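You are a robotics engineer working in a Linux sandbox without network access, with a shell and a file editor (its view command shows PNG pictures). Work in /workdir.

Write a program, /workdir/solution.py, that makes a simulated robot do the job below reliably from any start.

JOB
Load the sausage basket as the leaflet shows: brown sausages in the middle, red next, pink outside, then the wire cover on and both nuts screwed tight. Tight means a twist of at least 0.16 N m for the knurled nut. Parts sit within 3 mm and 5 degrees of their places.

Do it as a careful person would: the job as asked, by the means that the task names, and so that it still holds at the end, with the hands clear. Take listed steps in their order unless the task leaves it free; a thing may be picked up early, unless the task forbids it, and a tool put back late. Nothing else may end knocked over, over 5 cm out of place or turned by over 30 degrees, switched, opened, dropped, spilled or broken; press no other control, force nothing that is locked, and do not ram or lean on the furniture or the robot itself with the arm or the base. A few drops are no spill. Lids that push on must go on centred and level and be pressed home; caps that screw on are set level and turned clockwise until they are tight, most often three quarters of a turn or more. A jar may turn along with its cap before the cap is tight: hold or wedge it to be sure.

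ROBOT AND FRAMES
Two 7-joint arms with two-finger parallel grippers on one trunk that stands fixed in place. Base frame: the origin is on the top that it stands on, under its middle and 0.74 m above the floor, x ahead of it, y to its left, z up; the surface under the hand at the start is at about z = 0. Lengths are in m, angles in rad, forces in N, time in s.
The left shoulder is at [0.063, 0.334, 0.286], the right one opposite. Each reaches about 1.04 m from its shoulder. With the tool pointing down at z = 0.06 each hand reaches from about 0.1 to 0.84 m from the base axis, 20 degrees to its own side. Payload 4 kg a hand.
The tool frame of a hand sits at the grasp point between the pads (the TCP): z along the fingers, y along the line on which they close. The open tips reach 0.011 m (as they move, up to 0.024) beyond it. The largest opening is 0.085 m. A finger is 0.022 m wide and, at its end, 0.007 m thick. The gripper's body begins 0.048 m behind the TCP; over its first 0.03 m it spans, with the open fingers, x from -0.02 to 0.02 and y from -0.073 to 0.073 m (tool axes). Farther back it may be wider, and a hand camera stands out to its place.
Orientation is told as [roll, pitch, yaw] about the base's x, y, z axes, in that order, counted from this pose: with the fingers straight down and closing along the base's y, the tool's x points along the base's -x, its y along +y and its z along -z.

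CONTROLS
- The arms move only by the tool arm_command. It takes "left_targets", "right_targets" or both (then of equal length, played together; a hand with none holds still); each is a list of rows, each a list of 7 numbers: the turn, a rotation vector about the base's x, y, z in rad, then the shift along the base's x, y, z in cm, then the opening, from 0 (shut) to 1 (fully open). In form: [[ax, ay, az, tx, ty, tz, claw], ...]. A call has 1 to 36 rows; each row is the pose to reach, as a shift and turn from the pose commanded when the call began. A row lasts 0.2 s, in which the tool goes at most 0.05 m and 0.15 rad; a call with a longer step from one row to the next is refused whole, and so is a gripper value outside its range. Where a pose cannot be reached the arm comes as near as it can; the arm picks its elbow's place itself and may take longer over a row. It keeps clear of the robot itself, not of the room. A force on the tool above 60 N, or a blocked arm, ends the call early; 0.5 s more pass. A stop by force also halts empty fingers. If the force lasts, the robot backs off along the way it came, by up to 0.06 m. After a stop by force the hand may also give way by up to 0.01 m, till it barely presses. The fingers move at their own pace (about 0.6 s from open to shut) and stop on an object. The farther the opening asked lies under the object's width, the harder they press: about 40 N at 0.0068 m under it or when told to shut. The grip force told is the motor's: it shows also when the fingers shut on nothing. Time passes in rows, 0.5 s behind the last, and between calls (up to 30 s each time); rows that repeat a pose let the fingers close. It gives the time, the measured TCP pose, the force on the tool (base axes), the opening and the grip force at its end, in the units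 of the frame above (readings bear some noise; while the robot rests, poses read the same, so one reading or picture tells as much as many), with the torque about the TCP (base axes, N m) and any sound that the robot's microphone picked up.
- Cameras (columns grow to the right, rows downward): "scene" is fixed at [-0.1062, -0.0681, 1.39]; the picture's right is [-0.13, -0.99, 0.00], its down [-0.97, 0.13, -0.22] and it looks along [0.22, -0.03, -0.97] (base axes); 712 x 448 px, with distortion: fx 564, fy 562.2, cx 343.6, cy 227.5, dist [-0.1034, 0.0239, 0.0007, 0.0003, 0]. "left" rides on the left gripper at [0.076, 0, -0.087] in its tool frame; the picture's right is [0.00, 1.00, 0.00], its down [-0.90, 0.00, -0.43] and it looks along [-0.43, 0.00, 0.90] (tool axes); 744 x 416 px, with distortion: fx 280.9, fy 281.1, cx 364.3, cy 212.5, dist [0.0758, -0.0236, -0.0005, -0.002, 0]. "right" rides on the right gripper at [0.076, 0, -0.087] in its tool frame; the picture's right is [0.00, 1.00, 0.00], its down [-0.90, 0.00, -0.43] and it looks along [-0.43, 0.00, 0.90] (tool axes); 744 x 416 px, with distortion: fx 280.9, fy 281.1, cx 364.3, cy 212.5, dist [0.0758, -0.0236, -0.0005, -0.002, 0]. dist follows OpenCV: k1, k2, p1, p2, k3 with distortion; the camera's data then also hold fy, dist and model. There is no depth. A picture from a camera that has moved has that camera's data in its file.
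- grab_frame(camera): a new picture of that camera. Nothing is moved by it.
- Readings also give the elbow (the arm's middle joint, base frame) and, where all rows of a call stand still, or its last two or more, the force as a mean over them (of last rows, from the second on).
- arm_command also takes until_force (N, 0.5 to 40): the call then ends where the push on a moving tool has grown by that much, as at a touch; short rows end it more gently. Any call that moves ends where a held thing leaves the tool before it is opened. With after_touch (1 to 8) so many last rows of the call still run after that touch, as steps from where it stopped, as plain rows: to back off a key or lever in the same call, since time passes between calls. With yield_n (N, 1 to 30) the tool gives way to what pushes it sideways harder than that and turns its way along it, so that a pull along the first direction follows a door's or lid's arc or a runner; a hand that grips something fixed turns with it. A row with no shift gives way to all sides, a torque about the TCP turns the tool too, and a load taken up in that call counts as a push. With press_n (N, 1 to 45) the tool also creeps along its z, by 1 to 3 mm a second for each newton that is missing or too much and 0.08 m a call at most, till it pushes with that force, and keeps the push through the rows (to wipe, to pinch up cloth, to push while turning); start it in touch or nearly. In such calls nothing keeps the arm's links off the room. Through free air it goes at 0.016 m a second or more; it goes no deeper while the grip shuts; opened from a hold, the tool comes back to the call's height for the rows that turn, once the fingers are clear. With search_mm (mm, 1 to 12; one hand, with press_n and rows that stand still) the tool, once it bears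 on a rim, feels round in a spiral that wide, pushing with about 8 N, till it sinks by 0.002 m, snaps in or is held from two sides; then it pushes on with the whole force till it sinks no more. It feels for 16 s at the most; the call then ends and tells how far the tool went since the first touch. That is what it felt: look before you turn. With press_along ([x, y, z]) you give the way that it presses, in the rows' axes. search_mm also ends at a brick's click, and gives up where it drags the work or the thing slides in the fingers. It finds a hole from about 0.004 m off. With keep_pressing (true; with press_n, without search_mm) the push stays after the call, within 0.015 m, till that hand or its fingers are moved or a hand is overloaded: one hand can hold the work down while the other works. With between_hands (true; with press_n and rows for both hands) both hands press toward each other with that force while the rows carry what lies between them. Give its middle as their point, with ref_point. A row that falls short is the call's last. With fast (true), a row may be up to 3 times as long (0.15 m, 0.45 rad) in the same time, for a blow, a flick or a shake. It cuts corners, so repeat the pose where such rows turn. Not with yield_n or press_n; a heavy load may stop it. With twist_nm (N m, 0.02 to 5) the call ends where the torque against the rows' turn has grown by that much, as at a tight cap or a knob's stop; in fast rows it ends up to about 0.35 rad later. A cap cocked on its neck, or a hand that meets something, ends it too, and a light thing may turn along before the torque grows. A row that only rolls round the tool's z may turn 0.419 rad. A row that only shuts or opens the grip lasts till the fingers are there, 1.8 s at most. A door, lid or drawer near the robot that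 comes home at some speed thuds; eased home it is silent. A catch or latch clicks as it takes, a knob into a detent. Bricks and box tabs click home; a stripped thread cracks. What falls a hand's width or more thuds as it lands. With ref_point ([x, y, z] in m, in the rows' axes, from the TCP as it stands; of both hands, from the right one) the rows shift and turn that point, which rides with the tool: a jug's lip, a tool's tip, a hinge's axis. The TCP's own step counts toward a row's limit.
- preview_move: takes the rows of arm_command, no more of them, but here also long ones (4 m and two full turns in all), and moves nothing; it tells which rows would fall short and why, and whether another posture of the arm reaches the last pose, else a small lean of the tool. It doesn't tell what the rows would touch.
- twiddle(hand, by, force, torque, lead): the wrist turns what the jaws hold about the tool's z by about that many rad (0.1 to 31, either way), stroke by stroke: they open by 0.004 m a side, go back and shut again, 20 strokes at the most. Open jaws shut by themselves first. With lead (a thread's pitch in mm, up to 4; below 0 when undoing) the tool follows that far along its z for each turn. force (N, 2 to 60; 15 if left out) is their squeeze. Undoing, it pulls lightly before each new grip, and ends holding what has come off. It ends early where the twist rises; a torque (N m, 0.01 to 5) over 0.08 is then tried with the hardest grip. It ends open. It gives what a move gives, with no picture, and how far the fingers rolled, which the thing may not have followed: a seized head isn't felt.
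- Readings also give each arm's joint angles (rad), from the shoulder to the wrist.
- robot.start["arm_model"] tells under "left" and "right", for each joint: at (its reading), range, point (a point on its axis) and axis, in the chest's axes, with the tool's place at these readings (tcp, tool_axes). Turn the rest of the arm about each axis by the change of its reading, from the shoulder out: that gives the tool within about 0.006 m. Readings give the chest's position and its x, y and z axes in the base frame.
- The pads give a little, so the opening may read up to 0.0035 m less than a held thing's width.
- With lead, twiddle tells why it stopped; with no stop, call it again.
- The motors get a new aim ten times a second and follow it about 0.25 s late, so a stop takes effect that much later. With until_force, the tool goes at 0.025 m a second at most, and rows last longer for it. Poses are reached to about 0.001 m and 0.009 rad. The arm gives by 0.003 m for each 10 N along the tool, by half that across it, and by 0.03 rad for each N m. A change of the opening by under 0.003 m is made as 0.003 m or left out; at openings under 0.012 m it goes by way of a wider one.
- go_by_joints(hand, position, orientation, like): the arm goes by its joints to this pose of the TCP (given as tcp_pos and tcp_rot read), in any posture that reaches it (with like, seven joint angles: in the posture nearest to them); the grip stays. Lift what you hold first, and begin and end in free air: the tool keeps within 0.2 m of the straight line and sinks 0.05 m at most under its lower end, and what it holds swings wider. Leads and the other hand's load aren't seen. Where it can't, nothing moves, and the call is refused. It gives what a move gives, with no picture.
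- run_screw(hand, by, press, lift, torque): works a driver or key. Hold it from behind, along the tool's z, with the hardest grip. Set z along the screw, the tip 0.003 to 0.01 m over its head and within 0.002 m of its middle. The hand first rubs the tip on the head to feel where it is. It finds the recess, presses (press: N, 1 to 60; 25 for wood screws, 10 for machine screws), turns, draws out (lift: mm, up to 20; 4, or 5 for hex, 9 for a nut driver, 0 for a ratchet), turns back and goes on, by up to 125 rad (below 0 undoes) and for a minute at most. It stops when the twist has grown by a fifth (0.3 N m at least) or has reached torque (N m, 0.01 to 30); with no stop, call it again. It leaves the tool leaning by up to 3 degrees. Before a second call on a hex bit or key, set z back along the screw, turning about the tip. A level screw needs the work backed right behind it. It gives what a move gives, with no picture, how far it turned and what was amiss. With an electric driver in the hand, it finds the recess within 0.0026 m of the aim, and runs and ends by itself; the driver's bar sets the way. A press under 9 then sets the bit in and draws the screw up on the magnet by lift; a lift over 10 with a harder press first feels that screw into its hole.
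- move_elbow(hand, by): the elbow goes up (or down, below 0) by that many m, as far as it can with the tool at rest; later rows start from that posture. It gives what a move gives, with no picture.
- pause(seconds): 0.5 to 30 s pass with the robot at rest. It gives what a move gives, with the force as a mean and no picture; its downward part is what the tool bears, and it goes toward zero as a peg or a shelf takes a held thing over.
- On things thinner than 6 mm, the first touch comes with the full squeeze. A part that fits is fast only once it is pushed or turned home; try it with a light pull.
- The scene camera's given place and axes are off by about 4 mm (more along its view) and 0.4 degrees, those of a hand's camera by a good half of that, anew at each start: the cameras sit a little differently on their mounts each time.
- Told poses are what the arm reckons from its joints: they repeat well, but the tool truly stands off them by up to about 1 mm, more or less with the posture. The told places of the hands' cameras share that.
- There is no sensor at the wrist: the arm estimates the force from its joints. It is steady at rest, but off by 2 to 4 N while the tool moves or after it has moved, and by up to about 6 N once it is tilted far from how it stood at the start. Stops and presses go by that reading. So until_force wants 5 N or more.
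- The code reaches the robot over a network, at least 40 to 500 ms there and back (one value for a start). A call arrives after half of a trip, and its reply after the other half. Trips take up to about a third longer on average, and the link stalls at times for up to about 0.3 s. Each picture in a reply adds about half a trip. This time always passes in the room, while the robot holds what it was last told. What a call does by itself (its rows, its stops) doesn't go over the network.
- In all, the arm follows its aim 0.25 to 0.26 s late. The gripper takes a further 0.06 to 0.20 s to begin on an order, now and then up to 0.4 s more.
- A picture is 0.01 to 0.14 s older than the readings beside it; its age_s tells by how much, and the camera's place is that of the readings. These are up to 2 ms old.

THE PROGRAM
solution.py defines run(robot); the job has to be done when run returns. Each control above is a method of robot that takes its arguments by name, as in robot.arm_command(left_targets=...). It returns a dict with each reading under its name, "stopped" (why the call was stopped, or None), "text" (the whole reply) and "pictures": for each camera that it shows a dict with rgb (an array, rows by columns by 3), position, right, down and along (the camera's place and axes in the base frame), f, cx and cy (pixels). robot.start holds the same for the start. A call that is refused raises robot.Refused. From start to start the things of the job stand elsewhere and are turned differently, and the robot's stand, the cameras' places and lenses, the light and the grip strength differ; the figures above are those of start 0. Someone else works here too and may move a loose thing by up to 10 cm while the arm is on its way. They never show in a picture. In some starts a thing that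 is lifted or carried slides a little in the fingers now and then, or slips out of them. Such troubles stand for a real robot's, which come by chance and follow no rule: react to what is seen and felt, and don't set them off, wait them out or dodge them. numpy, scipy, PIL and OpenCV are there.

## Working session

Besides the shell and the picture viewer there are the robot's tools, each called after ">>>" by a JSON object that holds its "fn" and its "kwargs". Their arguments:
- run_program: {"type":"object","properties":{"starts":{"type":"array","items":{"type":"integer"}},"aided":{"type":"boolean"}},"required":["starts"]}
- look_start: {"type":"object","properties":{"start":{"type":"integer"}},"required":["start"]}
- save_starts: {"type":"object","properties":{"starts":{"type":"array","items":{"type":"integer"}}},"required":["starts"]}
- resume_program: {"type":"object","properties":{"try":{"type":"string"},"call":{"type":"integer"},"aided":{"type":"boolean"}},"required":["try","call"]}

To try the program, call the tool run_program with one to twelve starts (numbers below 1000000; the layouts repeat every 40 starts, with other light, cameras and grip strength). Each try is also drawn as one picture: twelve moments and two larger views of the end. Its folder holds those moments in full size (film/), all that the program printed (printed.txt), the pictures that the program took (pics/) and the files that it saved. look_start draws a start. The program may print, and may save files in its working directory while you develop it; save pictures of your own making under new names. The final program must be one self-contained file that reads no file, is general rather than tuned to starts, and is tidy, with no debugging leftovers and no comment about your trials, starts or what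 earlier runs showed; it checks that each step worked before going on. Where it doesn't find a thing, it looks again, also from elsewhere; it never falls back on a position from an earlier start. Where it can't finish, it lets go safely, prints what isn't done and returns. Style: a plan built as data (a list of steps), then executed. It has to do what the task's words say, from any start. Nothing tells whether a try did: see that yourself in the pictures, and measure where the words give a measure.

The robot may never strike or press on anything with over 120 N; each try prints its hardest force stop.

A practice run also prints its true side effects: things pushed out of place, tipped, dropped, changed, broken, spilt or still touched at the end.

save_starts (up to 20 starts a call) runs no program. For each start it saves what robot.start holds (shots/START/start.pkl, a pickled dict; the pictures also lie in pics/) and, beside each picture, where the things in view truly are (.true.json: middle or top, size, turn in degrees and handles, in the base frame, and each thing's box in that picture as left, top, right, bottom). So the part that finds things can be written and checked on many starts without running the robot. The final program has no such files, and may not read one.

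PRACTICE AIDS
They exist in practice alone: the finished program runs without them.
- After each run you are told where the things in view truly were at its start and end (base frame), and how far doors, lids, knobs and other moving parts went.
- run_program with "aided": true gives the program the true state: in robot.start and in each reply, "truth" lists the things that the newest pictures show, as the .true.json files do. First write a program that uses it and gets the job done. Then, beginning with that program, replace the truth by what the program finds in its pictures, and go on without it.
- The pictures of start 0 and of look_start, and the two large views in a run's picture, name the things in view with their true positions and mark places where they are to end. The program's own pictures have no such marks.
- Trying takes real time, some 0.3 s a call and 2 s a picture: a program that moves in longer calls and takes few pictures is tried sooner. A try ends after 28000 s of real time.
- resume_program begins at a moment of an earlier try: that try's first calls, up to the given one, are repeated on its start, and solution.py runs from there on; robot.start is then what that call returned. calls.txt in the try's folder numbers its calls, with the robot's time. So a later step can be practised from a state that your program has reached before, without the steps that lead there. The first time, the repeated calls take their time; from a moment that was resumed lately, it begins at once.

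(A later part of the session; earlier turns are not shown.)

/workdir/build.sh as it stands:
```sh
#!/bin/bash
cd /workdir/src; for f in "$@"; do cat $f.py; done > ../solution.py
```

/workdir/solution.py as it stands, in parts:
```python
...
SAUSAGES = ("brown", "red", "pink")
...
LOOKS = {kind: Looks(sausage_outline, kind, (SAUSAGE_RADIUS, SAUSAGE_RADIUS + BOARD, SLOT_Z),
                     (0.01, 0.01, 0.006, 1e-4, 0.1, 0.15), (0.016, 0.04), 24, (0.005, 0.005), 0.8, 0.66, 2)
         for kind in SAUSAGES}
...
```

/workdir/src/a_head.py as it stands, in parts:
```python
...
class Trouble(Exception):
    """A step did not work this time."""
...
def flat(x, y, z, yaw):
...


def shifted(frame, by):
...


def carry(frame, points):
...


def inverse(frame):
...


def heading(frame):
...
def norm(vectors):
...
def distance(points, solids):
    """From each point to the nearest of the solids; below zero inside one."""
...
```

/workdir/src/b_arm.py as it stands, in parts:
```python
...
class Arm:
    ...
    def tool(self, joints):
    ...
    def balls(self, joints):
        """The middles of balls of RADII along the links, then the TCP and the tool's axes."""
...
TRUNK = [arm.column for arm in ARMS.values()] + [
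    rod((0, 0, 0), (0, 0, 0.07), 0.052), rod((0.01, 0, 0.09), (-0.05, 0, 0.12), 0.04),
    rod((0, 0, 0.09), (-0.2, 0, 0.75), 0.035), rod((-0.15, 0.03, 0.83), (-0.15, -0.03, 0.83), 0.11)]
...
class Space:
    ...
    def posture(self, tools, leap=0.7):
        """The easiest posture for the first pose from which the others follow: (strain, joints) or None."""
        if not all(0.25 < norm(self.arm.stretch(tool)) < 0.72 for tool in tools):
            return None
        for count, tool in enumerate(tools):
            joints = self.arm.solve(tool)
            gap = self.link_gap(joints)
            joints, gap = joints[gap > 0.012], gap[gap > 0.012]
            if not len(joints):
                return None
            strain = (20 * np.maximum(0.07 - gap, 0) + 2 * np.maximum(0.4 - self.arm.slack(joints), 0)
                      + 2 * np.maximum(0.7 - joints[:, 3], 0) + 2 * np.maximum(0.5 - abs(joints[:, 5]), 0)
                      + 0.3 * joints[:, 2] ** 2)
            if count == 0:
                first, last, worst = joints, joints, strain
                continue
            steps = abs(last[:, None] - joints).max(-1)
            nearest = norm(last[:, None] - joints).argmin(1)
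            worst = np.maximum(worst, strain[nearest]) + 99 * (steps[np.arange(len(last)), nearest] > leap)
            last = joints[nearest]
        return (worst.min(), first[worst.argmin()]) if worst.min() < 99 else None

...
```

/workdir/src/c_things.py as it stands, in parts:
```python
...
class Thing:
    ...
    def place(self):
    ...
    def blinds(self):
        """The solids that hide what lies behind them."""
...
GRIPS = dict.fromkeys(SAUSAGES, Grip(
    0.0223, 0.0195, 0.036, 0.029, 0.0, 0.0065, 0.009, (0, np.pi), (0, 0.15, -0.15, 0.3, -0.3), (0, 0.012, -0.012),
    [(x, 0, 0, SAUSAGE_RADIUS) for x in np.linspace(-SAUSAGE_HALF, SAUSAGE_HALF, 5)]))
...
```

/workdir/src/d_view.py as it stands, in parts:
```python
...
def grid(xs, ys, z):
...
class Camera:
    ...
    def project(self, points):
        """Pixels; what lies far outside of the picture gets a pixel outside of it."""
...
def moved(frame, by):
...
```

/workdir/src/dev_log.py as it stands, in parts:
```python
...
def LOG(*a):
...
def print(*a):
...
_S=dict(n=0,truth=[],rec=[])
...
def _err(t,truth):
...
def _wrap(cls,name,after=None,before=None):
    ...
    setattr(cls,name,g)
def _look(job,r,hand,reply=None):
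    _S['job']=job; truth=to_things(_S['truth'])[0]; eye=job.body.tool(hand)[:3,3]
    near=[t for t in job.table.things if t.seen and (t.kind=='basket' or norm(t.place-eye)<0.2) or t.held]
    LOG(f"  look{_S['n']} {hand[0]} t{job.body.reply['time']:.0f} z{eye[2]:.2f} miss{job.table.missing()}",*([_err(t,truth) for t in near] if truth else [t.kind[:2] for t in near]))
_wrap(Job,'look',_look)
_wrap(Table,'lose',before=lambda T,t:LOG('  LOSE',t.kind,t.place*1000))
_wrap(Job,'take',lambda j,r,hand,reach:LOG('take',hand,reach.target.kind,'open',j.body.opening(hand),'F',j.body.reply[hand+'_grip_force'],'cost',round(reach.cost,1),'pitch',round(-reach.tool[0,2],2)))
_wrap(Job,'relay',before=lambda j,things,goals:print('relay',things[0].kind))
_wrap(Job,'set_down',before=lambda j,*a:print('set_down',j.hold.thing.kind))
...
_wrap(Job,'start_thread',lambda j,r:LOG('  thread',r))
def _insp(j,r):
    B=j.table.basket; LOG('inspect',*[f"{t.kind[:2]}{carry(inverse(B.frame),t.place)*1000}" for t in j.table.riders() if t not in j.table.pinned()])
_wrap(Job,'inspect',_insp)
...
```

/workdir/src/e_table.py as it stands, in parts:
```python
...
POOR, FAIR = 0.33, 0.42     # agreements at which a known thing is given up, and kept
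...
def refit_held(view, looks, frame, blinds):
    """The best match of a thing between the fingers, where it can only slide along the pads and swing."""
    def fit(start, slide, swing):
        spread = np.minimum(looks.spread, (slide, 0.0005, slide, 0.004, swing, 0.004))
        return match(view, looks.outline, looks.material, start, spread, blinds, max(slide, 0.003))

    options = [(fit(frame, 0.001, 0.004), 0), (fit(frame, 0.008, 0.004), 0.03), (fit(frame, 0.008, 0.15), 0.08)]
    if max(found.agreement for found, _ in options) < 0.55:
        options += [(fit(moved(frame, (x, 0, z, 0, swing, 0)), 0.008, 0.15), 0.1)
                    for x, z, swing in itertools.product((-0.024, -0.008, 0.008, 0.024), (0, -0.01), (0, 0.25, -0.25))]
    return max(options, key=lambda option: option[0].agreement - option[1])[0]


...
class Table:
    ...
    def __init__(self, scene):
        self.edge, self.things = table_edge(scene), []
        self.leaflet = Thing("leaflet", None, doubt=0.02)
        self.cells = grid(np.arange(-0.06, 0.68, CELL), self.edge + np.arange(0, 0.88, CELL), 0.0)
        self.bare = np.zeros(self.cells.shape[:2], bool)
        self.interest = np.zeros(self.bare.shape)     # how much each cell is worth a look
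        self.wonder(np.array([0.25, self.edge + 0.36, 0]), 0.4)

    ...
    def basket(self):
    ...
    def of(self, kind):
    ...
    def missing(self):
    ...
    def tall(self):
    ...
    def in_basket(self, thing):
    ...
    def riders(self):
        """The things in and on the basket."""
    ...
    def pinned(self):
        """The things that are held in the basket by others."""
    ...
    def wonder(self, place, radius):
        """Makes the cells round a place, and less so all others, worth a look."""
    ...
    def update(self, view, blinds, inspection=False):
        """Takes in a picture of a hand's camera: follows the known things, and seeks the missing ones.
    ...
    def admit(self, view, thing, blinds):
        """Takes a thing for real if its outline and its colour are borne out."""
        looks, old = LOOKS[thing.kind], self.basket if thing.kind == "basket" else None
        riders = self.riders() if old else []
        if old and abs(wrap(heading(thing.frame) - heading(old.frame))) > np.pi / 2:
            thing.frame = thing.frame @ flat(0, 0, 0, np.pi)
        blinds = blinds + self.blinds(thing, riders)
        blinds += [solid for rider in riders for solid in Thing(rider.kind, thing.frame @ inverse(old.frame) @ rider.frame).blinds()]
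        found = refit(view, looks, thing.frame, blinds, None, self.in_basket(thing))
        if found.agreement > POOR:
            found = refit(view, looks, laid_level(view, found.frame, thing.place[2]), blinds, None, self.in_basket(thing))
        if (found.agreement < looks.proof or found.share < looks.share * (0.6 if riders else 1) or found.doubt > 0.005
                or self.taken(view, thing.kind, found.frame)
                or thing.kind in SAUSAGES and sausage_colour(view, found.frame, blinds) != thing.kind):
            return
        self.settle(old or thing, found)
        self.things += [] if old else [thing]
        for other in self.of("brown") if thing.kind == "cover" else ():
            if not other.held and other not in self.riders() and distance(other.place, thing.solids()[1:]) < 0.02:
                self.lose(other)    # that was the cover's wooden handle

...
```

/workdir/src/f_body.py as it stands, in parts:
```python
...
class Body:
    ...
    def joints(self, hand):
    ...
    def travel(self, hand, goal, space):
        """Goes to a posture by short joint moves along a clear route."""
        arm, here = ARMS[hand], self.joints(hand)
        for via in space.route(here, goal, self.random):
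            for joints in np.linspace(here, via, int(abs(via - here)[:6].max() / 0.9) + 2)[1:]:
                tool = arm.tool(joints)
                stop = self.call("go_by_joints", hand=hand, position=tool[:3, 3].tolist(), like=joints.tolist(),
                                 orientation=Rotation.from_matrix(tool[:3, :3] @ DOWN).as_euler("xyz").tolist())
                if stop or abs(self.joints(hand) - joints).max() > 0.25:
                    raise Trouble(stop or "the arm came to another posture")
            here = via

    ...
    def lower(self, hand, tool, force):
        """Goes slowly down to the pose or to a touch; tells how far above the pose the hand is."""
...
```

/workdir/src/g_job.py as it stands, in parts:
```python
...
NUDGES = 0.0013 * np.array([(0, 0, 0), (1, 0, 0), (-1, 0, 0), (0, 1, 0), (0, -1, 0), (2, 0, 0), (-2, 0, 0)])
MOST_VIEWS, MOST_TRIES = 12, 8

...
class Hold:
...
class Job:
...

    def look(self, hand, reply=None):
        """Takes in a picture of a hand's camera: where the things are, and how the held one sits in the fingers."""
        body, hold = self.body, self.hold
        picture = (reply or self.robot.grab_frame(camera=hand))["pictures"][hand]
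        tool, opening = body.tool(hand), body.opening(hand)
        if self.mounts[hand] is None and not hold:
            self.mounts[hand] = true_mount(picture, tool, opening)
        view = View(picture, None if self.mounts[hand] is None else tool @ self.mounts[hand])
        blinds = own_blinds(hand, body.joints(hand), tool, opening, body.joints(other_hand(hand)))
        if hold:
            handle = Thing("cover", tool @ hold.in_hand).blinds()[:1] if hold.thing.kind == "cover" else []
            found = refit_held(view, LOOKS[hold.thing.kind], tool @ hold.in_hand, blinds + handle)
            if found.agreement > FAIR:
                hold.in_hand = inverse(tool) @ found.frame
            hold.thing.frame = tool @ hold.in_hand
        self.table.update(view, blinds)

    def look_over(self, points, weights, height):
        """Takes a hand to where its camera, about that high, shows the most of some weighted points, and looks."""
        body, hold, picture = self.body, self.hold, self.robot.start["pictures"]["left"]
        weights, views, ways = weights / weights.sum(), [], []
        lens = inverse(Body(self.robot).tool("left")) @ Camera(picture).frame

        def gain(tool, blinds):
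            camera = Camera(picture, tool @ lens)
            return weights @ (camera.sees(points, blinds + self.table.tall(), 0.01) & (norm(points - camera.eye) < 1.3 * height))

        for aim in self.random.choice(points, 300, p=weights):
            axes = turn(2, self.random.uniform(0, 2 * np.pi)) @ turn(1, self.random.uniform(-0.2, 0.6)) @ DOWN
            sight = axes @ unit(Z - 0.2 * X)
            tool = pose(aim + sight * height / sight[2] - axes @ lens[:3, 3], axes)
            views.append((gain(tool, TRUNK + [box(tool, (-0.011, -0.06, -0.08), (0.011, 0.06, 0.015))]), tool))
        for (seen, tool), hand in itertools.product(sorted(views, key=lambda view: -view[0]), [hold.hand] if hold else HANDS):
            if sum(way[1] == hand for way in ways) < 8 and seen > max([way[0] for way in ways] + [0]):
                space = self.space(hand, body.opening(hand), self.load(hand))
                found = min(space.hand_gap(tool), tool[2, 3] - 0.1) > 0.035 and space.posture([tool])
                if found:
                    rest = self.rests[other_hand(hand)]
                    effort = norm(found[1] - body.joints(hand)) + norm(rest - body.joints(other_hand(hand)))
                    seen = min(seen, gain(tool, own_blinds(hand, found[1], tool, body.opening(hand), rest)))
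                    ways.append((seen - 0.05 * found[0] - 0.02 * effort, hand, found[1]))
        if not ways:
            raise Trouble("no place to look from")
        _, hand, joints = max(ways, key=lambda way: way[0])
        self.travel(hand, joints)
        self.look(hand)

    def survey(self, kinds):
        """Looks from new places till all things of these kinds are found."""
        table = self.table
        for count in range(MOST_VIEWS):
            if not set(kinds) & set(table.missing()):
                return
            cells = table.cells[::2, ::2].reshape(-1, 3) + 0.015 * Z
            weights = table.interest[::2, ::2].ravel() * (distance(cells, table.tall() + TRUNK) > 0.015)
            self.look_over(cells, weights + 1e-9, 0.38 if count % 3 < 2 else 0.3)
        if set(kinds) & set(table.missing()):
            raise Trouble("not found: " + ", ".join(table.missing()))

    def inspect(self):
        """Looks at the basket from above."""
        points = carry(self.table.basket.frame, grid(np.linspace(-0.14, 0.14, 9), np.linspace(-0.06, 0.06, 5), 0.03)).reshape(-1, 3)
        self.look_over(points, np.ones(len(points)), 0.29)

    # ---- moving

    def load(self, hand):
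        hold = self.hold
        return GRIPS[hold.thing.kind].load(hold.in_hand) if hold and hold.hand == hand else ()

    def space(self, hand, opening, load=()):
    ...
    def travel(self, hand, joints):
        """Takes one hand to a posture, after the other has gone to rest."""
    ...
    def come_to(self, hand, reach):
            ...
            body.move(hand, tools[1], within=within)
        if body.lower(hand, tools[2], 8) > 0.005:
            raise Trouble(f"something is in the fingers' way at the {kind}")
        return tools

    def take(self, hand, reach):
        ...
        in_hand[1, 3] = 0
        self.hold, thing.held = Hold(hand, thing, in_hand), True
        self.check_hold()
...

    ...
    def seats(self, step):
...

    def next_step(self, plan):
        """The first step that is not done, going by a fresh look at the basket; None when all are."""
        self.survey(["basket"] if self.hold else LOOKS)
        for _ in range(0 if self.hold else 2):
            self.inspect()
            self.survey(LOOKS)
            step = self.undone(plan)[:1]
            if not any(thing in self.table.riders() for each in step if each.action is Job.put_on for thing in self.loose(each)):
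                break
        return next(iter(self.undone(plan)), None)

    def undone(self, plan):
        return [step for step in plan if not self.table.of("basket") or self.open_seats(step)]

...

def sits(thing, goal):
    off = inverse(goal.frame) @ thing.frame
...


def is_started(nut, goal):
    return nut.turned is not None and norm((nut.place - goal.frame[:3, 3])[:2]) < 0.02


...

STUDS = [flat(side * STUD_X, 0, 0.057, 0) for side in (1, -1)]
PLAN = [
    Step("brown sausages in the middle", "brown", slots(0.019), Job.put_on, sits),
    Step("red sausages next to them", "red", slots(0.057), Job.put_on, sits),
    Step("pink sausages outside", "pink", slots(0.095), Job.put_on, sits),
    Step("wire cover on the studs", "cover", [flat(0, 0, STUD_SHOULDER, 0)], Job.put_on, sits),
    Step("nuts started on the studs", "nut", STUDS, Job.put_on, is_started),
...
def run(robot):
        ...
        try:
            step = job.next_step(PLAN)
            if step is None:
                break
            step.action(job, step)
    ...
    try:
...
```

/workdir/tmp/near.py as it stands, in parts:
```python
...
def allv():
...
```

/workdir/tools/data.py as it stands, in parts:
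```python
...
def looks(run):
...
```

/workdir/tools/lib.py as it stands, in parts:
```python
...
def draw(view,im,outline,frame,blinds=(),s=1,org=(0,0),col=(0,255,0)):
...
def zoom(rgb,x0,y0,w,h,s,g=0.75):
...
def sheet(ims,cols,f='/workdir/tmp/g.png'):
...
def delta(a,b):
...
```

```bash
cd /workdir && export OMP_NUM_THREADS=1 && cat > tmp/heldv.py <<'E'
exec(open('/workdir/tmp/near.py').read().split("if __name__")[0])
E=collections.defaultdict(list); ims=[]
for name,v,T,things,o,bl in allv():
    if o>0.027: continue
    c=[t for t in things if t.kind!='basket' and norm(carry(t.frame,GRIPS[t.kind].middle*Z)-carry(T,0.02*Z))<0.025 and getattr(t,'tilt',0)<3]
    if not c: continue
    t=c[0]; L=LOOKS[t.kind]; ih=inverse(T)@t.frame
    if t.kind=='nut': t.frame=flat(*t.place,heading(T)+np.pi)
    b=bl+(t.blinds()[:1] if t.kind=='cover' else []); k='saus' if t.kind in SAUSAGES else t.kind
    for j,sl in enumerate([(0,0,0,0),(0.004,0,0,0),(-0.004,0,0,0),(0,0,0.003,0),(0.012,0,0.002,0),(0,0,0,0.12)]):
        m=refit_held(v,L,moved(t.frame,(*sl[:3],0,sl[3],0)),b); d=delta(t.frame,m.frame); E[k,j].append([m.agreement,abs(d[0]),abs(d[2]),abs(d[4])])
        if j==0 and (m.agreement<0.5 or abs(d[0])>2):
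            print(name,t.kind,round(m.agreement,2),d,'pitch',round(T[2,0],2))
            p=v.project(t.place[None])[0].astype(int); w=130; org=p-(w,w); im=zoom(v.rgb.clip(0,255).astype(np.uint8),*org,2*w,2*w,1); draw(v,im,L.outline,m.frame,b,1,org); ims.append(im)
for k,e in sorted(E.items()): e=np.array(e); print(k,len(e),'a',np.percentile(e[:,0],[0,10,50]),'x',np.percentile(e[:,1],[50,90,100]),'z',np.percentile(e[:,2],[50,90,100]),'sw',np.percentile(e[:,3],[50,90,100]))
sheet(ims[:18],6)
E
python tmp/heldv.py
```

```text
start0:129_left red 0.65 [ 2.16 -0.03  1.35 -0.   -1.28  0.06] pitch -0.56
start13:029_right brown 0.54 [-3.29 -0.18  5.24  0.   10.6  -0.03] pitch -0.56
start13:031_right brown 0.46 [-0.37  0.49  0.15 -0.   -0.    0.04] pitch -0.57
start4:040_right brown 0.42 [-0.23  0.4  -0.14 -0.    0.01  0.16] pitch -0.56
start4:042_right brown 0.43 [ 0.07  0.22 -0.53  0.   -0.02  0.12] pitch -0.56
start8:215_right pink 0.4 [ 0.35 -0.19 -0.13 -0.    0.01 -0.08] pitch -0.44
('cover', 0) 12 a [0.6  0.6  0.69] x [0.27 0.85 1.01] z [0.63 0.84 0.99] sw [0.11 0.29 0.41]
('cover', 1) 12 a [0.58 0.61 0.68] x [0.38 1.55 1.87] z [0.73 0.86 0.96] sw [0.1  0.34 0.37]
('cover', 2) 12 a [0.58 0.62 0.68] x [0.35 1.01 1.34] z [0.57 0.89 1.16] sw [0.11 0.31 0.42]
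('cover', 3) 12 a [0.6  0.61 0.69] x [0.26 0.98 1.14] z [0.85 1.23 1.57] sw [0.13 0.27 0.42]
('cover', 4) 12 a [0.6  0.62 0.69] x [0.28 1.05 1.43] z [0.71 0.93 1.27] sw [0.11 0.31 0.4 ]
('cover', 5) 12 a [0.57 0.6  0.67] x [0.26 1.02 1.49] z [0.76 1.68 8.35] sw [0.22 0.62 6.73]
('nut', 0) 16 a [0.8  0.81 0.84] x [0.21 0.61 0.87] z [0.18 0.46 0.53] sw [0.01 0.02 0.02]
('nut', 1) 16 a [0.8  0.82 0.85] x [0.89 2.03 2.36] z [1.11 1.8  2.12] sw [0.01 0.02 0.02]
('nut', 2) 16 a [0.8  0.81 0.85] x [1.09 2.32 3.09] z [1.41 1.8  1.91] sw [0.01 0.03 0.04]
('nut', 3) 16 a [0.8  0.82 0.85] x [1.1  1.71 2.07] z [2.23 2.62 2.79] sw [0.01 0.02 0.02]
('nut', 4) 16 a [0.83 0.83 0.86] x [0.65 1.84 4.1 ] z [1.15 2.22 2.32] sw [0.75 2.24 3.04]
('nut', 5) 16 a [0.79 0.82 0.85] x [1.16 2.36 2.99] z [1.41 2.19 2.97] sw [1.97 6.86 6.86]
('saus', 0) 26 a [0.4  0.44 0.65] x [0.2  1.4  3.29] z [0.36 1.29 5.24] sw [ 0.02  0.13 10.6 ]
('saus', 1) 26 a [0.4  0.43 0.66] x [1.06 2.35 3.1 ] z [0.92 1.55 5.33] sw [ 0.05  0.14 10.54]
('saus', 2) 26 a [0.4  0.44 0.65] x [1.39 2.65 3.54] z [0.86 1.61 5.15] sw [ 0.04  0.14 10.66]
('saus', 3) 26 a [0.39 0.44 0.65] x [0.72 1.61 3.17] z [0.92 1.86 5.31] sw [ 0.05  0.73 10.57]
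('saus', 4) 26 a [0.39 0.48 0.65] x [ 0.4   2.13 16.07] z [ 0.76  2.02 11.52] sw [ 0.06  4.38 20.05]
('saus', 5) 26 a [0.36 0.5  0.66] x [1.38 3.05 5.12] z [ 1.16  6.24 10.89] sw [ 1.49 13.24 20.79]
```

View /workdir/tmp/g.png

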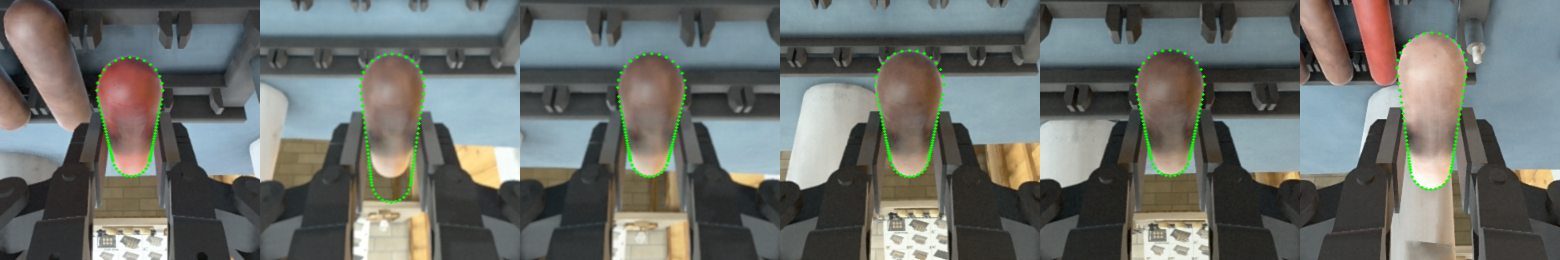

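```bash
cd /workdir && export OMP_NUM_THREADS=1 && python - <<'E'
p='src/e_table.py'; s=open(p).read()
s=s.replace("for found, _ in options) < 0.55:","for found, _ in options) < POOR:").replace("0.008, 0.15), 0.1)\n","0.008, 0.15), 0.15)\n")
open(p,'w').write(s)
p='src/f_body.py'; s=open(p).read()
s=s.replace('''                if stop or abs(self.joints(hand) - joints).max() > 0.25:
''','''                if stop or norm(arm.balls(self.joints(hand))[0] - arm.balls(joints)[0]).max() > 0.03:
''')
open(p,'w').write(s)
p='src/b_arm.py'; s=open(p).read()
s=s.replace("+ 0.3 * joints[:, 2] ** 2)","+ 0.3 * joints[:, 2] ** 2 + 2 * np.maximum(-0.6 - joints[:, 1], 0))")
open(p,'w').write(s)
p='src/g_job.py'; s=open(p).read()
s=s.replace("def look(self, hand, reply=None):","def look(self, hand, reply=None, inspection=False):").replace("self.table.update(view, blinds)","self.table.update(view, blinds, inspection)")
s=s.replace("if found.agreement > FAIR:\n                hold.in_hand","if found.agreement > POOR:\n                hold.in_hand")
s=s.replace("def look_over(self, points, weights, height):",'def vantage(self, points, weights, height):').replace("shows the most of some weighted points, and looks.","shows the most of some weighted points.")
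s=s.replace("                if found:\n                    rest","                if found and found[0] < 1.5:\n                    rest")
s=s.replace("        self.travel(hand, joints)\n        self.look(hand)\n\n    def survey","        self.travel(hand, joints)\n        return hand\n\n    def survey")
a=s.index("    def survey("); b=s.index("    # ---- moving")
s=s[:a]+'''    def survey(self, kinds):
        """Looks from new places till all things of these kinds are found."""
        table, heights = self.table, list(SURVEY_HEIGHTS)
        while set(kinds) & set(table.missing()):
            if not heights:
                table.wonder(table.middle, 0.4)
                raise Trouble("not found: " + ", ".join(table.missing()))
            cells = table.cells[::2, ::2].reshape(-1, 3) + 0.015 * Z
            weights = table.interest[::2, ::2].ravel() * (distance(cells, table.tall() + TRUNK) > 0.015)
            self.look(self.vantage(cells, weights + 1e-9, heights.pop()))

    def inspect(self, plan):
        """Looks at the basket from above, and notes what lies in its seat."""
        points = carry(self.table.basket.frame, grid(np.linspace(-0.14, 0.14, 9), np.linspace(-0.06, 0.06, 5), 0.03)).reshape(-1, 3)
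        self.look(self.vantage(points, np.ones(len(points)), 0.29), inspection=True)
        for step in plan if self.table.basket.seen else ():
            for thing in self.table.of(step.kind) if step.check is sits else ():
                if thing.seen:
                    thing.placed = any(lies_at(thing, goal, 0.004 if thing.placed else 0.0022) for goal in self.seats(step))

'''+s[b:]
a=s.index("    def next_step("); b=s.index("    def undone")
s=s[:a]+'''    def next_step(self, plan):
        """The first step that is not done, or None. What seems to lie askew in the basket is looked at twice."""
        self.survey(["basket"])
        for _ in range(0 if self.hold else 2):
            self.survey([step.kind for step in self.undone(plan)[:1]])
            self.inspect(plan)
            if self.table.basket.seen and all(thing.placed or thing.turned for thing in self.table.riders()):
                break
        steps = self.undone(plan)[:1]
        self.survey(["basket"] + [step.kind for step in steps if not self.hold])
        return steps[0] if steps else None

'''+s[b:]
a=s.index("def sits("); b=s.index("def is_started")
s=s[:a]+'''def lies_at(thing, goal, within):
    off = inverse(goal.frame) @ thing.frame
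    return norm(off[:2, 3]) < within and abs(off[2, 3]) < 0.004 and norm(off[1:3, 0]) < 0.07


def sits(thing, goal):
    return thing.placed and lies_at(thing, goal, 0.004)


'''+s[b:]
s=s.replace("MOST_VIEWS, MOST_TRIES = 12, 8","SURVEY_HEIGHTS, MOST_TRIES = (0.3, 0.38, 0.38) * 3, 10").replace("0, 0.057, 0) for side","0, STARTED_NUT_Z, 0) for side")
s=s.replace("self.hold, thing.held = Hold(hand, thing, in_hand), True","self.hold, thing.held, thing.placed = Hold(hand, thing, in_hand), True, False")
s=s.replace('''        try:
            step = job.next_step(PLAN)
''','''        try:
            if not any(tries.values()):
                job.survey(LOOKS)
            step = job.next_step(PLAN)
''')
s=s.replace('''        if body.lower(hand, tools[2], 8) > 0.005:
''','''        if kind in SAUSAGES and not self.table.in_basket(thing):     # go deep enough even if it lies lower than it seems
            tools[2] = shifted(tools[2], -np.clip(thing.place[2] - 0.017, 0, 0.0025) * Z)
        if body.lower(hand, tools[2], 8) > 0.005:
''')
open(p,'w').write(s)
p='src/e_table.py'; s=open(p).read()
s=s.replace("        self.wonder(np.array([0.25, self.edge + 0.36, 0]), 0.4)","        self.middle = np.array([0.25, self.edge + 0.36, 0])\n        self.wonder(self.middle, 0.4)")
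open(p,'w').write(s)
p='src/dev_log.py'; s=open(p).read()
s=s.replace("def _look(job,r,hand,reply=None):","def _look(job,r,hand,reply=None,inspection=False):").replace("def _insp(j,r):","def _insp(j,r,plan):").replace("for t in j.table.riders() if t not in j.table.pinned()])","+'P'*int(t.placed) for t in j.table.riders() if t not in j.table.pinned()])")
s=s.replace("near=[t for t in job.table.things if t.seen and (t.kind=='basket' or norm(t.place-eye)<0.2) or t.held]","near=[t for t in job.table.things if t.seen and (t.kind in('basket','cover') or norm(t.place-eye)<0.2 and norm((t.place-eye)[:2])<0.07) or t.held]")
s=s.replace("""*([_err(t,truth) for t in near] if truth else [t.kind[:2] for t in near]))""","""*([_err(t,truth) for t in near] if truth else [t.kind[:2] for t in near]))
    if truth and job.hold:
        u=min(truth,key=lambda u:norm(u.place-job.hold.thing.place)); _S['ih']=carry(inverse(job.body.tool(hand)),u.place)*1000
        if norm(_S['ih']-_S['ih0'])>2.2: LOG('  SLID',_S['ih']-_S['ih0'],'tilt',u.tilt)""")
s=s.replace("_wrap(Job,'relay'","_wrap(Job,'take',lambda j,r,hand,reach:_S.update(ih0=j.hold.in_hand[:3,3]*1000))\n_wrap(Job,'relay'")
open(p,'w').write(s)
E
cat > b.sh <<'E'
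#!/bin/bash
cd /workdir; ./build.sh a_head b_arm c_things d_view e_table f_body g_job dev_truth dev_log && python -c "import solution"
E
chmod +x b.sh; ./b.sh
```

```text
(no output)
```

>>> {"fn": "run_program", "kwargs": {"starts": [0,23,4], "aided": true}}

```text
start 0: the program crashed; ended at 636 s after 335 calls; force stops 0; side effects: sb nut1 is still touched; picture: runs/026_start0/film.png
truly, at the start (base frame, m): sausage basket middle [0.245, -0.111, 0.026], turned -94.0 degrees; pork sausage middle [0.338, 0.205, 0.016], turned 81.0 degrees; chorizo sausage middle [0.125, 0.166, 0.019], turned 85.0 degrees; beef sausage middle [0.229, 0.14, 0.02], turned 11.0 degrees; beef sausage middle [0.305, -0.39, 0.02], turned 1.0 degrees; chorizo sausage middle [0.245, -0.386, 0.02], turned -4.0 degrees; pork sausage middle [0.169, -0.361, 0.02], turned 177.0 degrees; wire cover middle [0.416, -0.137, 0.022], turned -82.0 degrees; knurled nut middle [0.391, 0.118, 0.008], turned 122.0 degrees; knurled nut middle [0.418, -0.34, 0.008], turned -72.0 degrees; leaflet middle [0.607, -0.143, 0.133], turned -93.0 degrees; meat board middle [0.245, -0.386, 0.004], turned -94.0 degrees
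truly, at the end (base frame, m): sausage basket middle [0.244, -0.11, 0.026], turned -93.0 degrees; pork sausage middle [0.252, -0.016, 0.026], turned 87.0 degrees; chorizo sausage middle [0.248, -0.054, 0.026], turned 87.0 degrees; beef sausage middle [0.245, -0.092, 0.026], turned -93.0 degrees; beef sausage middle [0.244, -0.129, 0.026], turned -94.0 degrees; chorizo sausage middle [0.241, -0.167, 0.026], turned -93.0 degrees; pork sausage middle [0.239, -0.205, 0.026], turned 87.0 degrees; wire cover middle [0.244, -0.11, 0.061], turned -93.0 degrees; knurled nut middle [0.237, -0.237, 0.056], turned -149.0 degrees; meat board middle [0.241, -0.386, 0.004], turned -93.0 degrees; leaflet middle [0.607, -0.143, 0.133], turned -93.0 degrees; meat board middle [0.229, 0.14, 0.004], turned -79.0 degrees
[200s] the red is not where it was
[332s] something is in the fingers' way at the pink
[356s] something is in the fingers' way at the pink
[402s] the hand did not come to its pose
[636s] looks 65 cpu 54
Traceback (most recent call last):
  File "solution.py", line 1606, in run
    try: _run(_Robot(robot))
         ~~~~^^^^^^^^^^^^^^^
  File "solution.py", line 1520, in run
    step.action(job, step)
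    ~~~~~~~~~~~^^^^^^^^^^^
  File "solution.py", line 1403, in tighten
    stops += [bool(stop)] * feeling
             ~~~~~~~~~~~~~^~~~~~~~~
TypeError: can't multiply sequence by non-int of type 'numpy.bool'

start 23: the program ran to its end; ended at 916 s after 349 calls; force stops 0; side effects: none; picture: runs/026_start23/film.png
truly, at the start (base frame, m): sausage basket middle [0.221, -0.265, 0.026], turned -96.0 degrees; pork sausage middle [0.427, 0.013, 0.012], turned -104.0 degrees; chorizo sausage middle [0.136, 0.086, 0.016], turned -14.0 degrees; beef sausage middle [0.217, -0.006, 0.02], turned 3.0 degrees; beef sausage middle [0.449, -0.449, 0.012], turned -113.0 degrees; chorizo sausage middle [0.294, -0.538, 0.02], turned 88.0 degrees; pork sausage middle [0.028, -0.488, 0.012], turned -170.0 degrees; wire cover middle [0.37, -0.253, 0.022], turned -91.0 degrees; knurled nut middle [0.403, -0.066, 0.008], turned 73.0 degrees; knurled nut middle [0.469, -0.55, 0.008], turned 147.0 degrees; meat board middle [0.285, -0.508, 0.004], turned -90.0 degrees; corn wheel middle [0.33, 0.128, 0.023], turned 110.0 degrees; courgette slice middle [0.406, 0.128, 0.022], turned -130.0 degrees; meat board middle [0.217, -0.006, 0.004], turned -87.0 degrees; leaflet middle [0.614, -0.27, 0.133], turned -90.0 degrees; onion slice middle [0.254, 0.128, 0.02], turned -10.0 degrees
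truly, at the end (base frame, m): sausage basket middle [0.221, -0.265, 0.026], turned -96.0 degrees; pork sausage middle [0.22, -0.284, 0.026], turned -96.0 degrees; chorizo sausage middle [0.226, -0.208, 0.026], turned 84.0 degrees; beef sausage middle [0.223, -0.247, 0.026], turned 84.0 degrees; beef sausage middle [0.449, -0.449, 0.012], turned -113.0 degrees; chorizo sausage middle [0.215, -0.321, 0.026], turned 84.0 degrees; pork sausage middle [0.028, -0.488, 0.012], turned -170.0 degrees; wire cover middle [0.37, -0.253, 0.022], turned -91.0 degrees; knurled nut middle [0.403, -0.066, 0.008], turned 73.0 degrees; knurled nut middle [0.469, -0.55, 0.008], turned 147.0 degrees
[332s] no clear way for the arm
[393s] not found: pink
[463s] no clear way for the arm
[549s] not found: pink
[644s] not found: pink
[728s] not found: pink
[809s] not found: pink
[908s] not found: pink
[916s] Not done: pink sausages outside
[916s] Not done: wire cover on the studs
[916s] Not done: nuts started on the studs
[916s] Not done: nuts screwed tight
[916s] looks 90 cpu 196

start 4: the program ran to its end; ended at 896 s after 362 calls; force stops 0; side effects: sb pork1 on the floor; picture: runs/026_start4/film.png
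truly, at the start (base frame, m): sausage basket middle [0.211, -0.408, 0.026], turned -95.0 degrees; pork sausage middle [0.288, -0.114, 0.016], turned -83.0 degrees; chorizo sausage middle [0.051, -0.156, 0.017], turned 60.0 degrees; beef sausage middle [0.163, -0.167, 0.02], turned 4.0 degrees; beef sausage middle [0.217, -0.656, 0.02], turned -1.0 degrees; chorizo sausage middle [0.157, -0.649, 0.02], turned -6.0 degrees; pork sausage middle [0.07, -0.662, 0.02], turned 6.0 degrees; wire cover middle [0.364, -0.45, 0.022], turned -89.0 degrees; knurled nut middle [0.407, -0.253, 0.008], turned -48.0 degrees; knurled nut middle [0.052, -0.406, 0.008], turned 168.0 degrees; courgette slice middle [0.356, -0.022, 0.022], turned -130.0 degrees; corn wheel middle [0.356, 0.053, 0.023], turned -170.0 degrees; meat board middle [0.157, -0.649, 0.004], turned -96.0 degrees; leaflet middle [0.564, 0.255, 0.133], turned -90.0 degrees; onion slice middle [0.356, 0.128, 0.02], turned 150.0 degrees; corn wheel middle [0.28, -0.022, 0.023], turned 110.0 degrees
truly, at the end (base frame, m): sausage basket middle [0.211, -0.408, 0.026], turned -95.0 degrees; pork sausage middle [0.288, -0.115, 0.016], turned -82.0 degrees; chorizo sausage middle [0.214, -0.351, 0.026], turned 85.0 degrees; beef sausage middle [0.208, -0.427, 0.026], turned -95.0 degrees; beef sausage middle [0.213, -0.39, 0.026], turned -95.0 degrees; chorizo sausage middle [0.207, -0.466, 0.026], turned -95.0 degrees; pork sausage middle [-0.283, -0.68, -0.728], turned -2.0 degrees; wire cover middle [0.364, -0.45, 0.022], turned -89.0 degrees; knurled nut middle [0.407, -0.253, 0.008], turned -48.0 degrees
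[324s] not found: pink
[399s] not found: pink
[483s] not found: pink
[563s] not found: pink
[650s] not found: pink
[732s] not found: pink
[806s] not found: pink
[883s] not found: pink
[896s] Not done: pink sausages outside
[896s] Not done: wire cover on the studs
[896s] Not done: nuts started on the studs
[896s] Not done: nuts screwed tight
[896s] looks 96 cpu 186
```

```bash
cd /workdir; echo START0; sed -n '/look1[6-9] /,$p' runs/026_start0/log.txt | grep -v "held a" | cut -c1-170 | head -120
```

```text
START0
  look16 l t162 z0.07 miss[] re*(0.1,0.5,-0.0,0.1°) ba(0.0,1.1,-0.3,0.5°)
  lower short 1.9
withdraw []
  look17 l t179 z0.23 miss[] co(-0.2,0.6,-0.1,-0.0°) ba(-0.1,-0.6,-0.2,0.5°)
inspect br[-18.9   0.1  26.8]P re[-56.7   0.3  26. ]P br[19.4  0.7 26.8]P
  look18 r t197 z0.14 miss['pink'] ba(0.2,-2.0,-0.2,0.4°) re(0.9,-0.6,0.9,-0.5°)
  LOSE red [125.9 165.4  19.9]
  look19 r t200 z0.06 miss['pink']
PRINT the red is not where it was
  LOSE brown [330.7 204.5  17.6]
  look20 r t208 z0.23 miss[] co(-0.1,-1.1,0.0,-0.5°) ba(0.2,-1.2,-0.4,0.1°)
inspect br[-18.7   0.5  26.9]P re[-56.2   0.7  26.1]P br[19.8  1.  26.8]P
  look21 r t213 z0.13 miss[] ba(-1.4,-2.2,-0.0,0.3°) re(-1.1,-0.2,-0.3,0.3°)
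  look22 r t216 z0.06 miss[] re(-0.7,0.1,-0.6,0.4°)
  lower short -0.2
take right red open 0.0231 F 15.3 cost 0.3 pitch 0.15
  look23 r t230 z0.14 miss[] ba(-0.5,-1.3,-0.6,0.1°) re*(-1.0,-0.2,1.8,0.3°)
  look24 r t232 z0.07 miss[] ba(-0.4,-1.4,-0.6,0.2°) re*(-1.5,0.5,1.4,0.2°)
   stop arm_command stopped in row 8 (right hand): the force on the tool changed by as muc
   stop arm_command stopped in row 2 (right hand): the force on the tool changed by as muc
  lower short 4.1
withdraw []
  look25 r t252 z0.21 miss[] co(1.4,-0.9,0.6,-0.4°) ba(1.0,-0.5,-1.1,0.1°)
inspect br[-18.6  -0.4  26.9]P re[-56.3  -0.1  26.1]P br[18.6  0.1 26.8]P re[56.8 -0.9 28.1]P
  look26 r t257 z0.13 miss[] co(-2.1,-0.4,0.6,-0.3°) pi(-0.9,0.4,1.5,-0.8°)
  look27 r t259 z0.06 miss[] co(-1.4,-0.3,0.8,-0.1°) pi(-0.5,0.2,1.6,-0.7°)
  lower short -0.4
take right pink open 0.0219 F 8.4 cost 0.0 pitch -0.0
  look28 r t274 z0.14 miss[] co(-0.6,-1.0,0.8,-0.5°) ba(-0.3,-0.9,-0.6,0.0°) pi*(-0.9,0.2,1.7,0.1°)
  look29 r t277 z0.07 miss[] co(-0.5,-0.8,0.3,0.0°) ba(-0.3,-0.5,-0.3,-0.0°) pi*(-0.7,0.0,1.5,-0.0°)
   stop arm_command stopped in row 8 (right hand): the force on the tool changed by as muc
   stop arm_command stopped in row 2 (right hand): the force on the tool changed by as muc
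  lower short 3.8
withdraw []
  look30 r t298 z0.21 miss[] co(-0.5,-0.8,0.6,-0.5°) ba(-0.7,-0.9,-0.6,0.1°)
inspect br[-19.1  -0.8  26.9]P re[-56.8  -0.3  26.2]P br[18.2 -0.3 26.9]P re[56.4 -1.5 28.1]P pi[94.4 -2.9 27.7]
  look31 r t301 z0.21 miss[] co(-0.9,-0.5,0.4,-0.5°) ba(-1.3,-0.4,-0.7,0.1°)
inspect br[-19.2  -1.1  26.9]P re[-56.8  -0.6  26.3]P br[18.1 -0.5 26.9]P re[56.2 -2.1 28.1]P pi[94.4 -2.9 27.7]
  look32 l t318 z0.15 miss[] ba(0.1,-0.7,-1.2,0.6°) pi(1.5,0.6,0.3,0.5°)
  look33 l t321 z0.07 miss[] ba(-0.5,-0.6,-0.9,0.6°) pi(1.6,0.5,-0.2,0.5°)
   stop arm_command stopped in row 8 (left hand): the force on the tool changed by as much
   stop arm_command stopped in row 3 (left hand): the force on the tool changed by as much
  lower short 13.0
PRINT something is in the fingers' way at the pink
  look34 l t337 z0.24 miss[] ba(0.4,-0.6,-0.7,0.5°)
inspect br[-19.4  -1.2  27. ]P re[-57.1  -0.8  26.3]P br[17.9 -0.7 26.9]P re[56.1 -2.  28.1]P pi[94.4 -3.4 27.1]
  look35 l t339 z0.24 miss[] ba(0.9,0.1,-1.1,0.6°)
inspect br[-19.3  -1.3  27. ]P re[-57.   -0.9  26.3]P br[17.9 -0.6 27. ]P re[56.2 -2.1 28.1]P pi[94.2 -3.2 27.1]
  look36 l t343 z0.15 miss[] ba(-0.0,0.0,-0.9,0.6°) pi(1.2,0.3,-0.1,0.4°)
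  look37 l t345 z0.07 miss[] ba(0.3,-0.5,-0.7,0.5°) pi(1.6,-0.1,0.1,0.5°)
   stop arm_command stopped in row 8 (left hand): the force on the tool changed by as much
   stop arm_command stopped in row 3 (left hand): the force on the tool changed by as much
  lower short 12.7
PRINT something is in the fingers' way at the pink
  look38 l t361 z0.23 miss[] ba(2.1,1.1,-0.3,0.5°)
inspect br[-19.3  -0.5  27. ]P re[-57.   -0.2  26.4]P br[17.8  0.1 27. ]P re[56.4 -0.9 28.1]P pi[94.3 -2.5 27.1]
  look39 l t365 z0.21 miss[] ba(1.5,0.5,-0.7,0.5°)
inspect br[-19.6   0.4  27. ]P re[-57.1   0.5  26.5]P br[17.7  0.8 27. ]P re[55.9  0.2 28. ]P pi[94.1 -1.7 27.1]P
  look40 l t376 z0.13 miss[] ba(0.1,1.0,-0.6,0.3°) pi(0.7,-0.4,-0.4,-0.2°)
  look41 l t379 z0.07 miss[] pi(0.8,-0.4,-0.3,-0.2°)
  lower short 2.0
take left pink open 0.0224 F 11.0 cost 0.7 pitch 0.3
  look42 l t395 z0.14 miss[] co(-0.9,0.9,0.3,-0.4°) ba(-0.3,1.4,-0.5,0.5°) pi*(0.4,-0.1,0.9,0.4°)
  look43 l t398 z0.07 miss[] ba(-0.1,0.4,-0.3,0.5°) pi*(0.1,-0.6,0.4,0.4°)
PRINT the hand did not come to its pose
  look44 l t406 z0.14 miss[] co(-0.3,0.7,0.2,-0.3°) ba(0.2,1.0,-0.4,0.4°) pi*(0.1,-0.2,0.8,0.4°)
  look45 l t408 z0.07 miss[] ba(-0.0,1.1,-0.1,0.4°) pi*(-0.1,0.9,0.8,0.4°)
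   stop arm_command stopped in row 8 (left hand): the force on the tool changed by as much
  lower short 2.6
withdraw []
  look46 l t421 z0.22 miss[] co(-0.8,-0.0,0.4,-0.1°) ba(-1.1,-0.8,-0.1,0.5°)
inspect br[-19.2  -0.6  26.3]P re[-57.4   0.   26.5]P br[18.1 -0.1 27.1]P pi[-95.7  -0.7  26.7]P re[56.5 -1.1 26.3]P pi[94.3 -2.7 27.1]P
  look47 l t430 z0.15 miss[] co(-0.1,-0.4,0.2,-0.0°) ba(-0.9,-0.5,-0.3,0.5°)
  look48 l t433 z0.08 miss[] co(-0.1,-0.1,-0.0,0.0°) ba(-1.1,-0.0,-0.2,0.5°)
  lower short -1.1
take left cover open 0.018 F 39.2 cost 0.1 pitch -0.0
  look49 l t447 z0.19 miss[] co*(-0.0,0.2,0.5,0.6°)
  look50 l t449 z0.11 miss[] co*(1.1,-0.1,0.5,0.6°)
   stop arm_command stopped in row 8 (left hand): the force on the tool changed by as much
  lower short 2.7
withdraw []
  look51 l t465 z0.25 miss[] co(1.1,0.5,0.3,0.5°) ba(-0.0,-0.1,0.9,0.5°)
inspect co[ 0.6 -0.  38.9]P
  look52 l t470 z0.13 miss[] ba(1.2,-0.2,0.8,0.6°) nu(0.7,0.6,-0.1)
  look53 l t472 z0.06 miss[] nu(0.7,0.2,-0.0)
  lower short 0.2
take left nut open 0.0248 F 40.0 cost 0.1 pitch -0.0
  look54 l t485 z0.18 miss[] ba(0.2,-0.1,-0.0,0.6°) nu*(0.9,0.4,0.5)
  look55 l t487 z0.10 miss[] ba(-0.2,0.1,0.1,0.6°) nu*(0.8,0.1,0.3)
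   stop arm_command stopped in row 8 (left hand): the force on the tool changed by as much
  lower short 2.9
  thread False
  look56 l t502 z0.11 miss[] ba(0.2,-0.4,0.5,-0.1°) nu*(1.3,0.1,0.4)
   stop arm_command stopped in row 8 (left hand): the force on the tool changed by as much
   stop arm_command stopped in row 2 (left hand): the force on the tool changed by as much
  lower short 4.7
  thread False
  look57 l t521 z0.11 miss[] ba(0.4,-0.7,0.4,-0.2°) nu*(1.6,0.0,0.9)
   stop arm_command stopped in row 8 (left hand): the force on the tool changed by as much
  lower short 2.3
  thread True
withdraw [(0.08, False)]
  look58 l t542 z0.23 miss[] ba(1.4,-0.5,0.2,-0.1°)
inspect nu[126.8   0.2  57. ]
  look59 l t546 z0.13 miss[] nu(0.5,-0.0,-0.4)
  look60 l t549 z0.06 miss[] nu(0.9,-0.1,-0.4)
  lower short -0.7
take left nut open 0.0245 F 39.6 cost 0.0 pitch 0.3
  look61 l t563 z0.18 miss[] nu*(0.2,-1.7,4.1) ba(0.2,-0.3,0.3,-0.2°)
  look62 l t565 z0.10 miss[] nu*(0.1,-2.1,3.4) ba(0.1,-0.6,0.1,0.1°)
   stop arm_command stopped in row 8 (left hand): the force on the tool changed by as much
   stop arm_command stopped in row 2 (left hand): the force on the tool changed by as much
  lower short 5.5
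  thread True
withdraw [(0.08, False), (0.08, False)]
  look63 l t592 z0.22 miss[] ba(-0.6,-0.0,0.3,-0.2°)
inspect nu[-124.6   -0.5   60.3] nu[127.3  -0.2  57. ]
  look64 l t608 z0.18 miss[] nu(0.0,3.7,3.3) ba(0.1,0.8,0.2,-0.2°)
  look65 l t610 z0.11 miss[] nu(0.3,1.4,0.0) ba(0.4,1.0,0.2,-0.2°)
  lower short -0.3
```

```bash
cd /workdir && echo START23; grep -v "held a" runs/026_start23/log.txt | cut -c1-170 | head -32;  echo START4; grep -v "held a" runs/026_start4/log.txt | cut -c1-170 | sed -n '1,8p;40,62p'
```

```text
START23
  look0 l t0 z0.34 miss['basket', 'brown', 'red', 'pink', 'nut'] co(-1.7,-0.5,-0.2,-0.0°)
  look0 r t0 z0.25 miss['basket', 'brown', 'red', 'pink'] co(0.0,0.4,0.3,-0.1°)
  look1 l t21 z0.29 miss['pink'] co(-1.8,-0.8,0.1,-0.1°) ba(-1.9,-1.0,0.6,0.3°)
  look2 r t36 z0.31 miss[] co(0.7,0.2,0.7,-0.0°) ba(0.0,0.4,0.8,0.4°)
  look3 r t43 z0.24 miss[] co(0.4,-0.0,0.4,0.0°) ba(-0.3,0.5,-0.1,0.4°)
inspect
  look4 l t58 z0.14 miss[] ba(-0.1,-1.1,-0.2,0.3°) br(0.3,-0.5,-0.5,0.1°)
  look5 l t60 z0.07 miss[] br(0.2,-0.8,-0.4,0.1°)
  lower short -0.6
take left brown open 0.0216 F 8.5 cost 0.1 pitch 0.15
  look6 l t84 z0.14 miss['pink'] co(-0.8,-0.1,0.3,-0.1°) ba(-1.0,-0.4,-0.1,0.4°) br*(-0.3,-0.6,-0.4,0.5°)
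  look7 l t86 z0.07 miss['pink'] ba(-0.3,-0.6,-0.1,0.4°) br*(-1.0,-0.5,-0.5,0.2°)
  lower short 1.1
withdraw []
  look8 l t101 z0.21 miss['pink'] co(-1.3,-1.0,0.6,-0.1°) ba(-2.2,-1.3,0.7,0.3°)
inspect br[18.6 -1.  25.2]P
  look9 l t106 z0.14 miss['pink'] co(-0.1,-0.3,0.2,0.1°) br!=pink(-0.8,-0.7,-0.3,0.2°) ba(-1.7,-1.5,0.7,0.3°)
  look10 l t110 z0.06 miss['pink'] co(0.7,-0.4,0.4,0.1°) br!=pink(-0.1,-0.5,-0.2,0.1°)
  lower short -0.7
take left brown open 0.0216 F 10.4 cost 0.0 pitch 0.15
  look11 l t124 z0.15 miss['pink'] co(-0.7,0.2,0.2,-0.0°) br*!=pink(-0.5,-0.8,0.9,0.4°) ba(-1.0,-0.4,0.0,0.5°)
  look12 l t128 z0.07 miss['pink'] co(-0.4,-0.3,0.4,-0.0°) br*!=pink(-0.7,-0.0,1.0,0.4°) ba(-0.4,-0.4,0.1,0.4°)
  lower short 2.2
withdraw []
  look13 l t142 z0.23 miss['pink'] co(-1.2,-0.0,0.1,-0.1°) ba(-1.3,-0.6,-0.3,0.3°)
inspect br[-19.1  -0.8  26.2]P br[19.1 -0.4 26.4]P
  look14 l t159 z0.14 miss['pink'] re(-0.2,0.8,1.4,-0.6°)
  look15 l t163 z0.06 miss['pink'] re(-0.7,-0.7,3.5,-0.7°)
  lower short 0.5
take left red open 0.0231 F 14.5 cost 0.3 pitch 0.43
  look16 l t189 z0.14 miss['pink'] ba(-1.0,-0.7,0.1,0.3°) re*(1.1,-1.4,3.4,-0.4°)
  SLID [-1.2  1.3  3.6] tilt 6
START4
  look0 l t0 z0.29 miss['basket', 'cover', 'brown', 'red', 'pink', 'nut']
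  look0 r t0 z0.34 miss['cover', 'brown', 'red', 'pink', 'nut'] ba(-1.6,-1.1,-0.6,0.4°)
  look1 l t18 z0.29 miss['red'] ba(-2.2,-1.6,-0.7,0.2°) co(-1.9,-0.5,-0.6,0.1°)
  look2 r t34 z0.31 miss['red'] ba(-0.6,-1.5,-1.1,0.6°) co(-0.6,-0.7,-0.5,0.6°)
  look3 r t48 z0.21 miss[]
  look4 r t57 z0.21 miss[] ba(-0.1,-0.1,-1.0,0.5°) co(0.6,0.9,-0.2,0.4°)
inspect
  look5 r t65 z0.13 miss[] ba(0.9,-1.4,-1.0,0.4°) br(-0.4,0.8,-0.5,0.6°)
inspect br[18.5 -1.7 26.9]P br[-17.9   0.1  27.2]P re[57.3  0.7 26.8]P
  look20 r t209 z0.13 miss['pink'] ba(1.1,-0.2,-0.9,0.1°) re(1.0,-1.1,-0.1,-0.3°) co(1.0,1.4,-0.1,0.2°)
  look21 r t212 z0.06 miss['pink'] re(0.9,-0.7,-0.1,-0.3°)
  lower short 2.0
take right red open 0.0234 F 17.0 cost 0.9 pitch 0.3
  look22 r t227 z0.14 miss['pink'] ba(0.4,-0.4,-0.4,0.4°) re*(0.9,0.0,0.8,0.0°)
  look23 r t230 z0.07 miss['pink'] ba(0.7,-0.5,-0.2,0.4°) re*(0.3,0.1,0.3,-0.1°)
   stop arm_command stopped in row 8 (right hand): the force on the tool changed by as muc
  lower short 2.0
withdraw []
  look24 r t245 z0.21 miss['pink'] ba(-0.0,-0.2,-0.6,0.5°) co(0.4,1.2,-0.0,0.4°)
inspect br[18.2 -1.5 26.9]P re[-57.6  -1.2  26.9]P br[-18.4   0.3  27.3]P re[57.1  0.7 26.8]P
  look25 r t251 z0.31 miss['pink'] co(-1.3,-1.0,0.3,0.4°)
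  look26 r t261 z0.30 miss['pink']
  look27 r t271 z0.20 miss['pink']
  look28 r t279 z0.29 miss['pink'] ba(1.0,-2.4,-0.9,0.3°) co(1.3,-2.3,-0.2,0.3°)
  look29 r t288 z0.31 miss['pink'] ba(-0.8,-1.4,-1.2,0.5°) co(-1.9,-0.7,-1.4,0.5°)
  look30 r t301 z0.21 miss['pink'] ba(-1.0,-2.5,-1.0,0.5°) co(0.1,-1.2,-0.5,0.2°)
  look31 r t306 z0.30 miss['pink'] ba(2.5,-1.4,-1.6,0.4°) co(3.5,0.6,-0.2,0.3°)
  look32 r t318 z0.30 miss['pink'] ba(-0.5,-2.4,-2.4,0.6°)
  look33 r t324 z0.24 miss['pink'] ba(-0.0,-1.7,-2.2,0.5°) co(1.3,-0.9,-0.2,0.4°)
PRINT not found: pink
  look34 r t328 z0.30 miss['pink'] ba(2.3,-1.0,-1.6,0.6°) co(3.3,0.3,0.3,0.5°)
```

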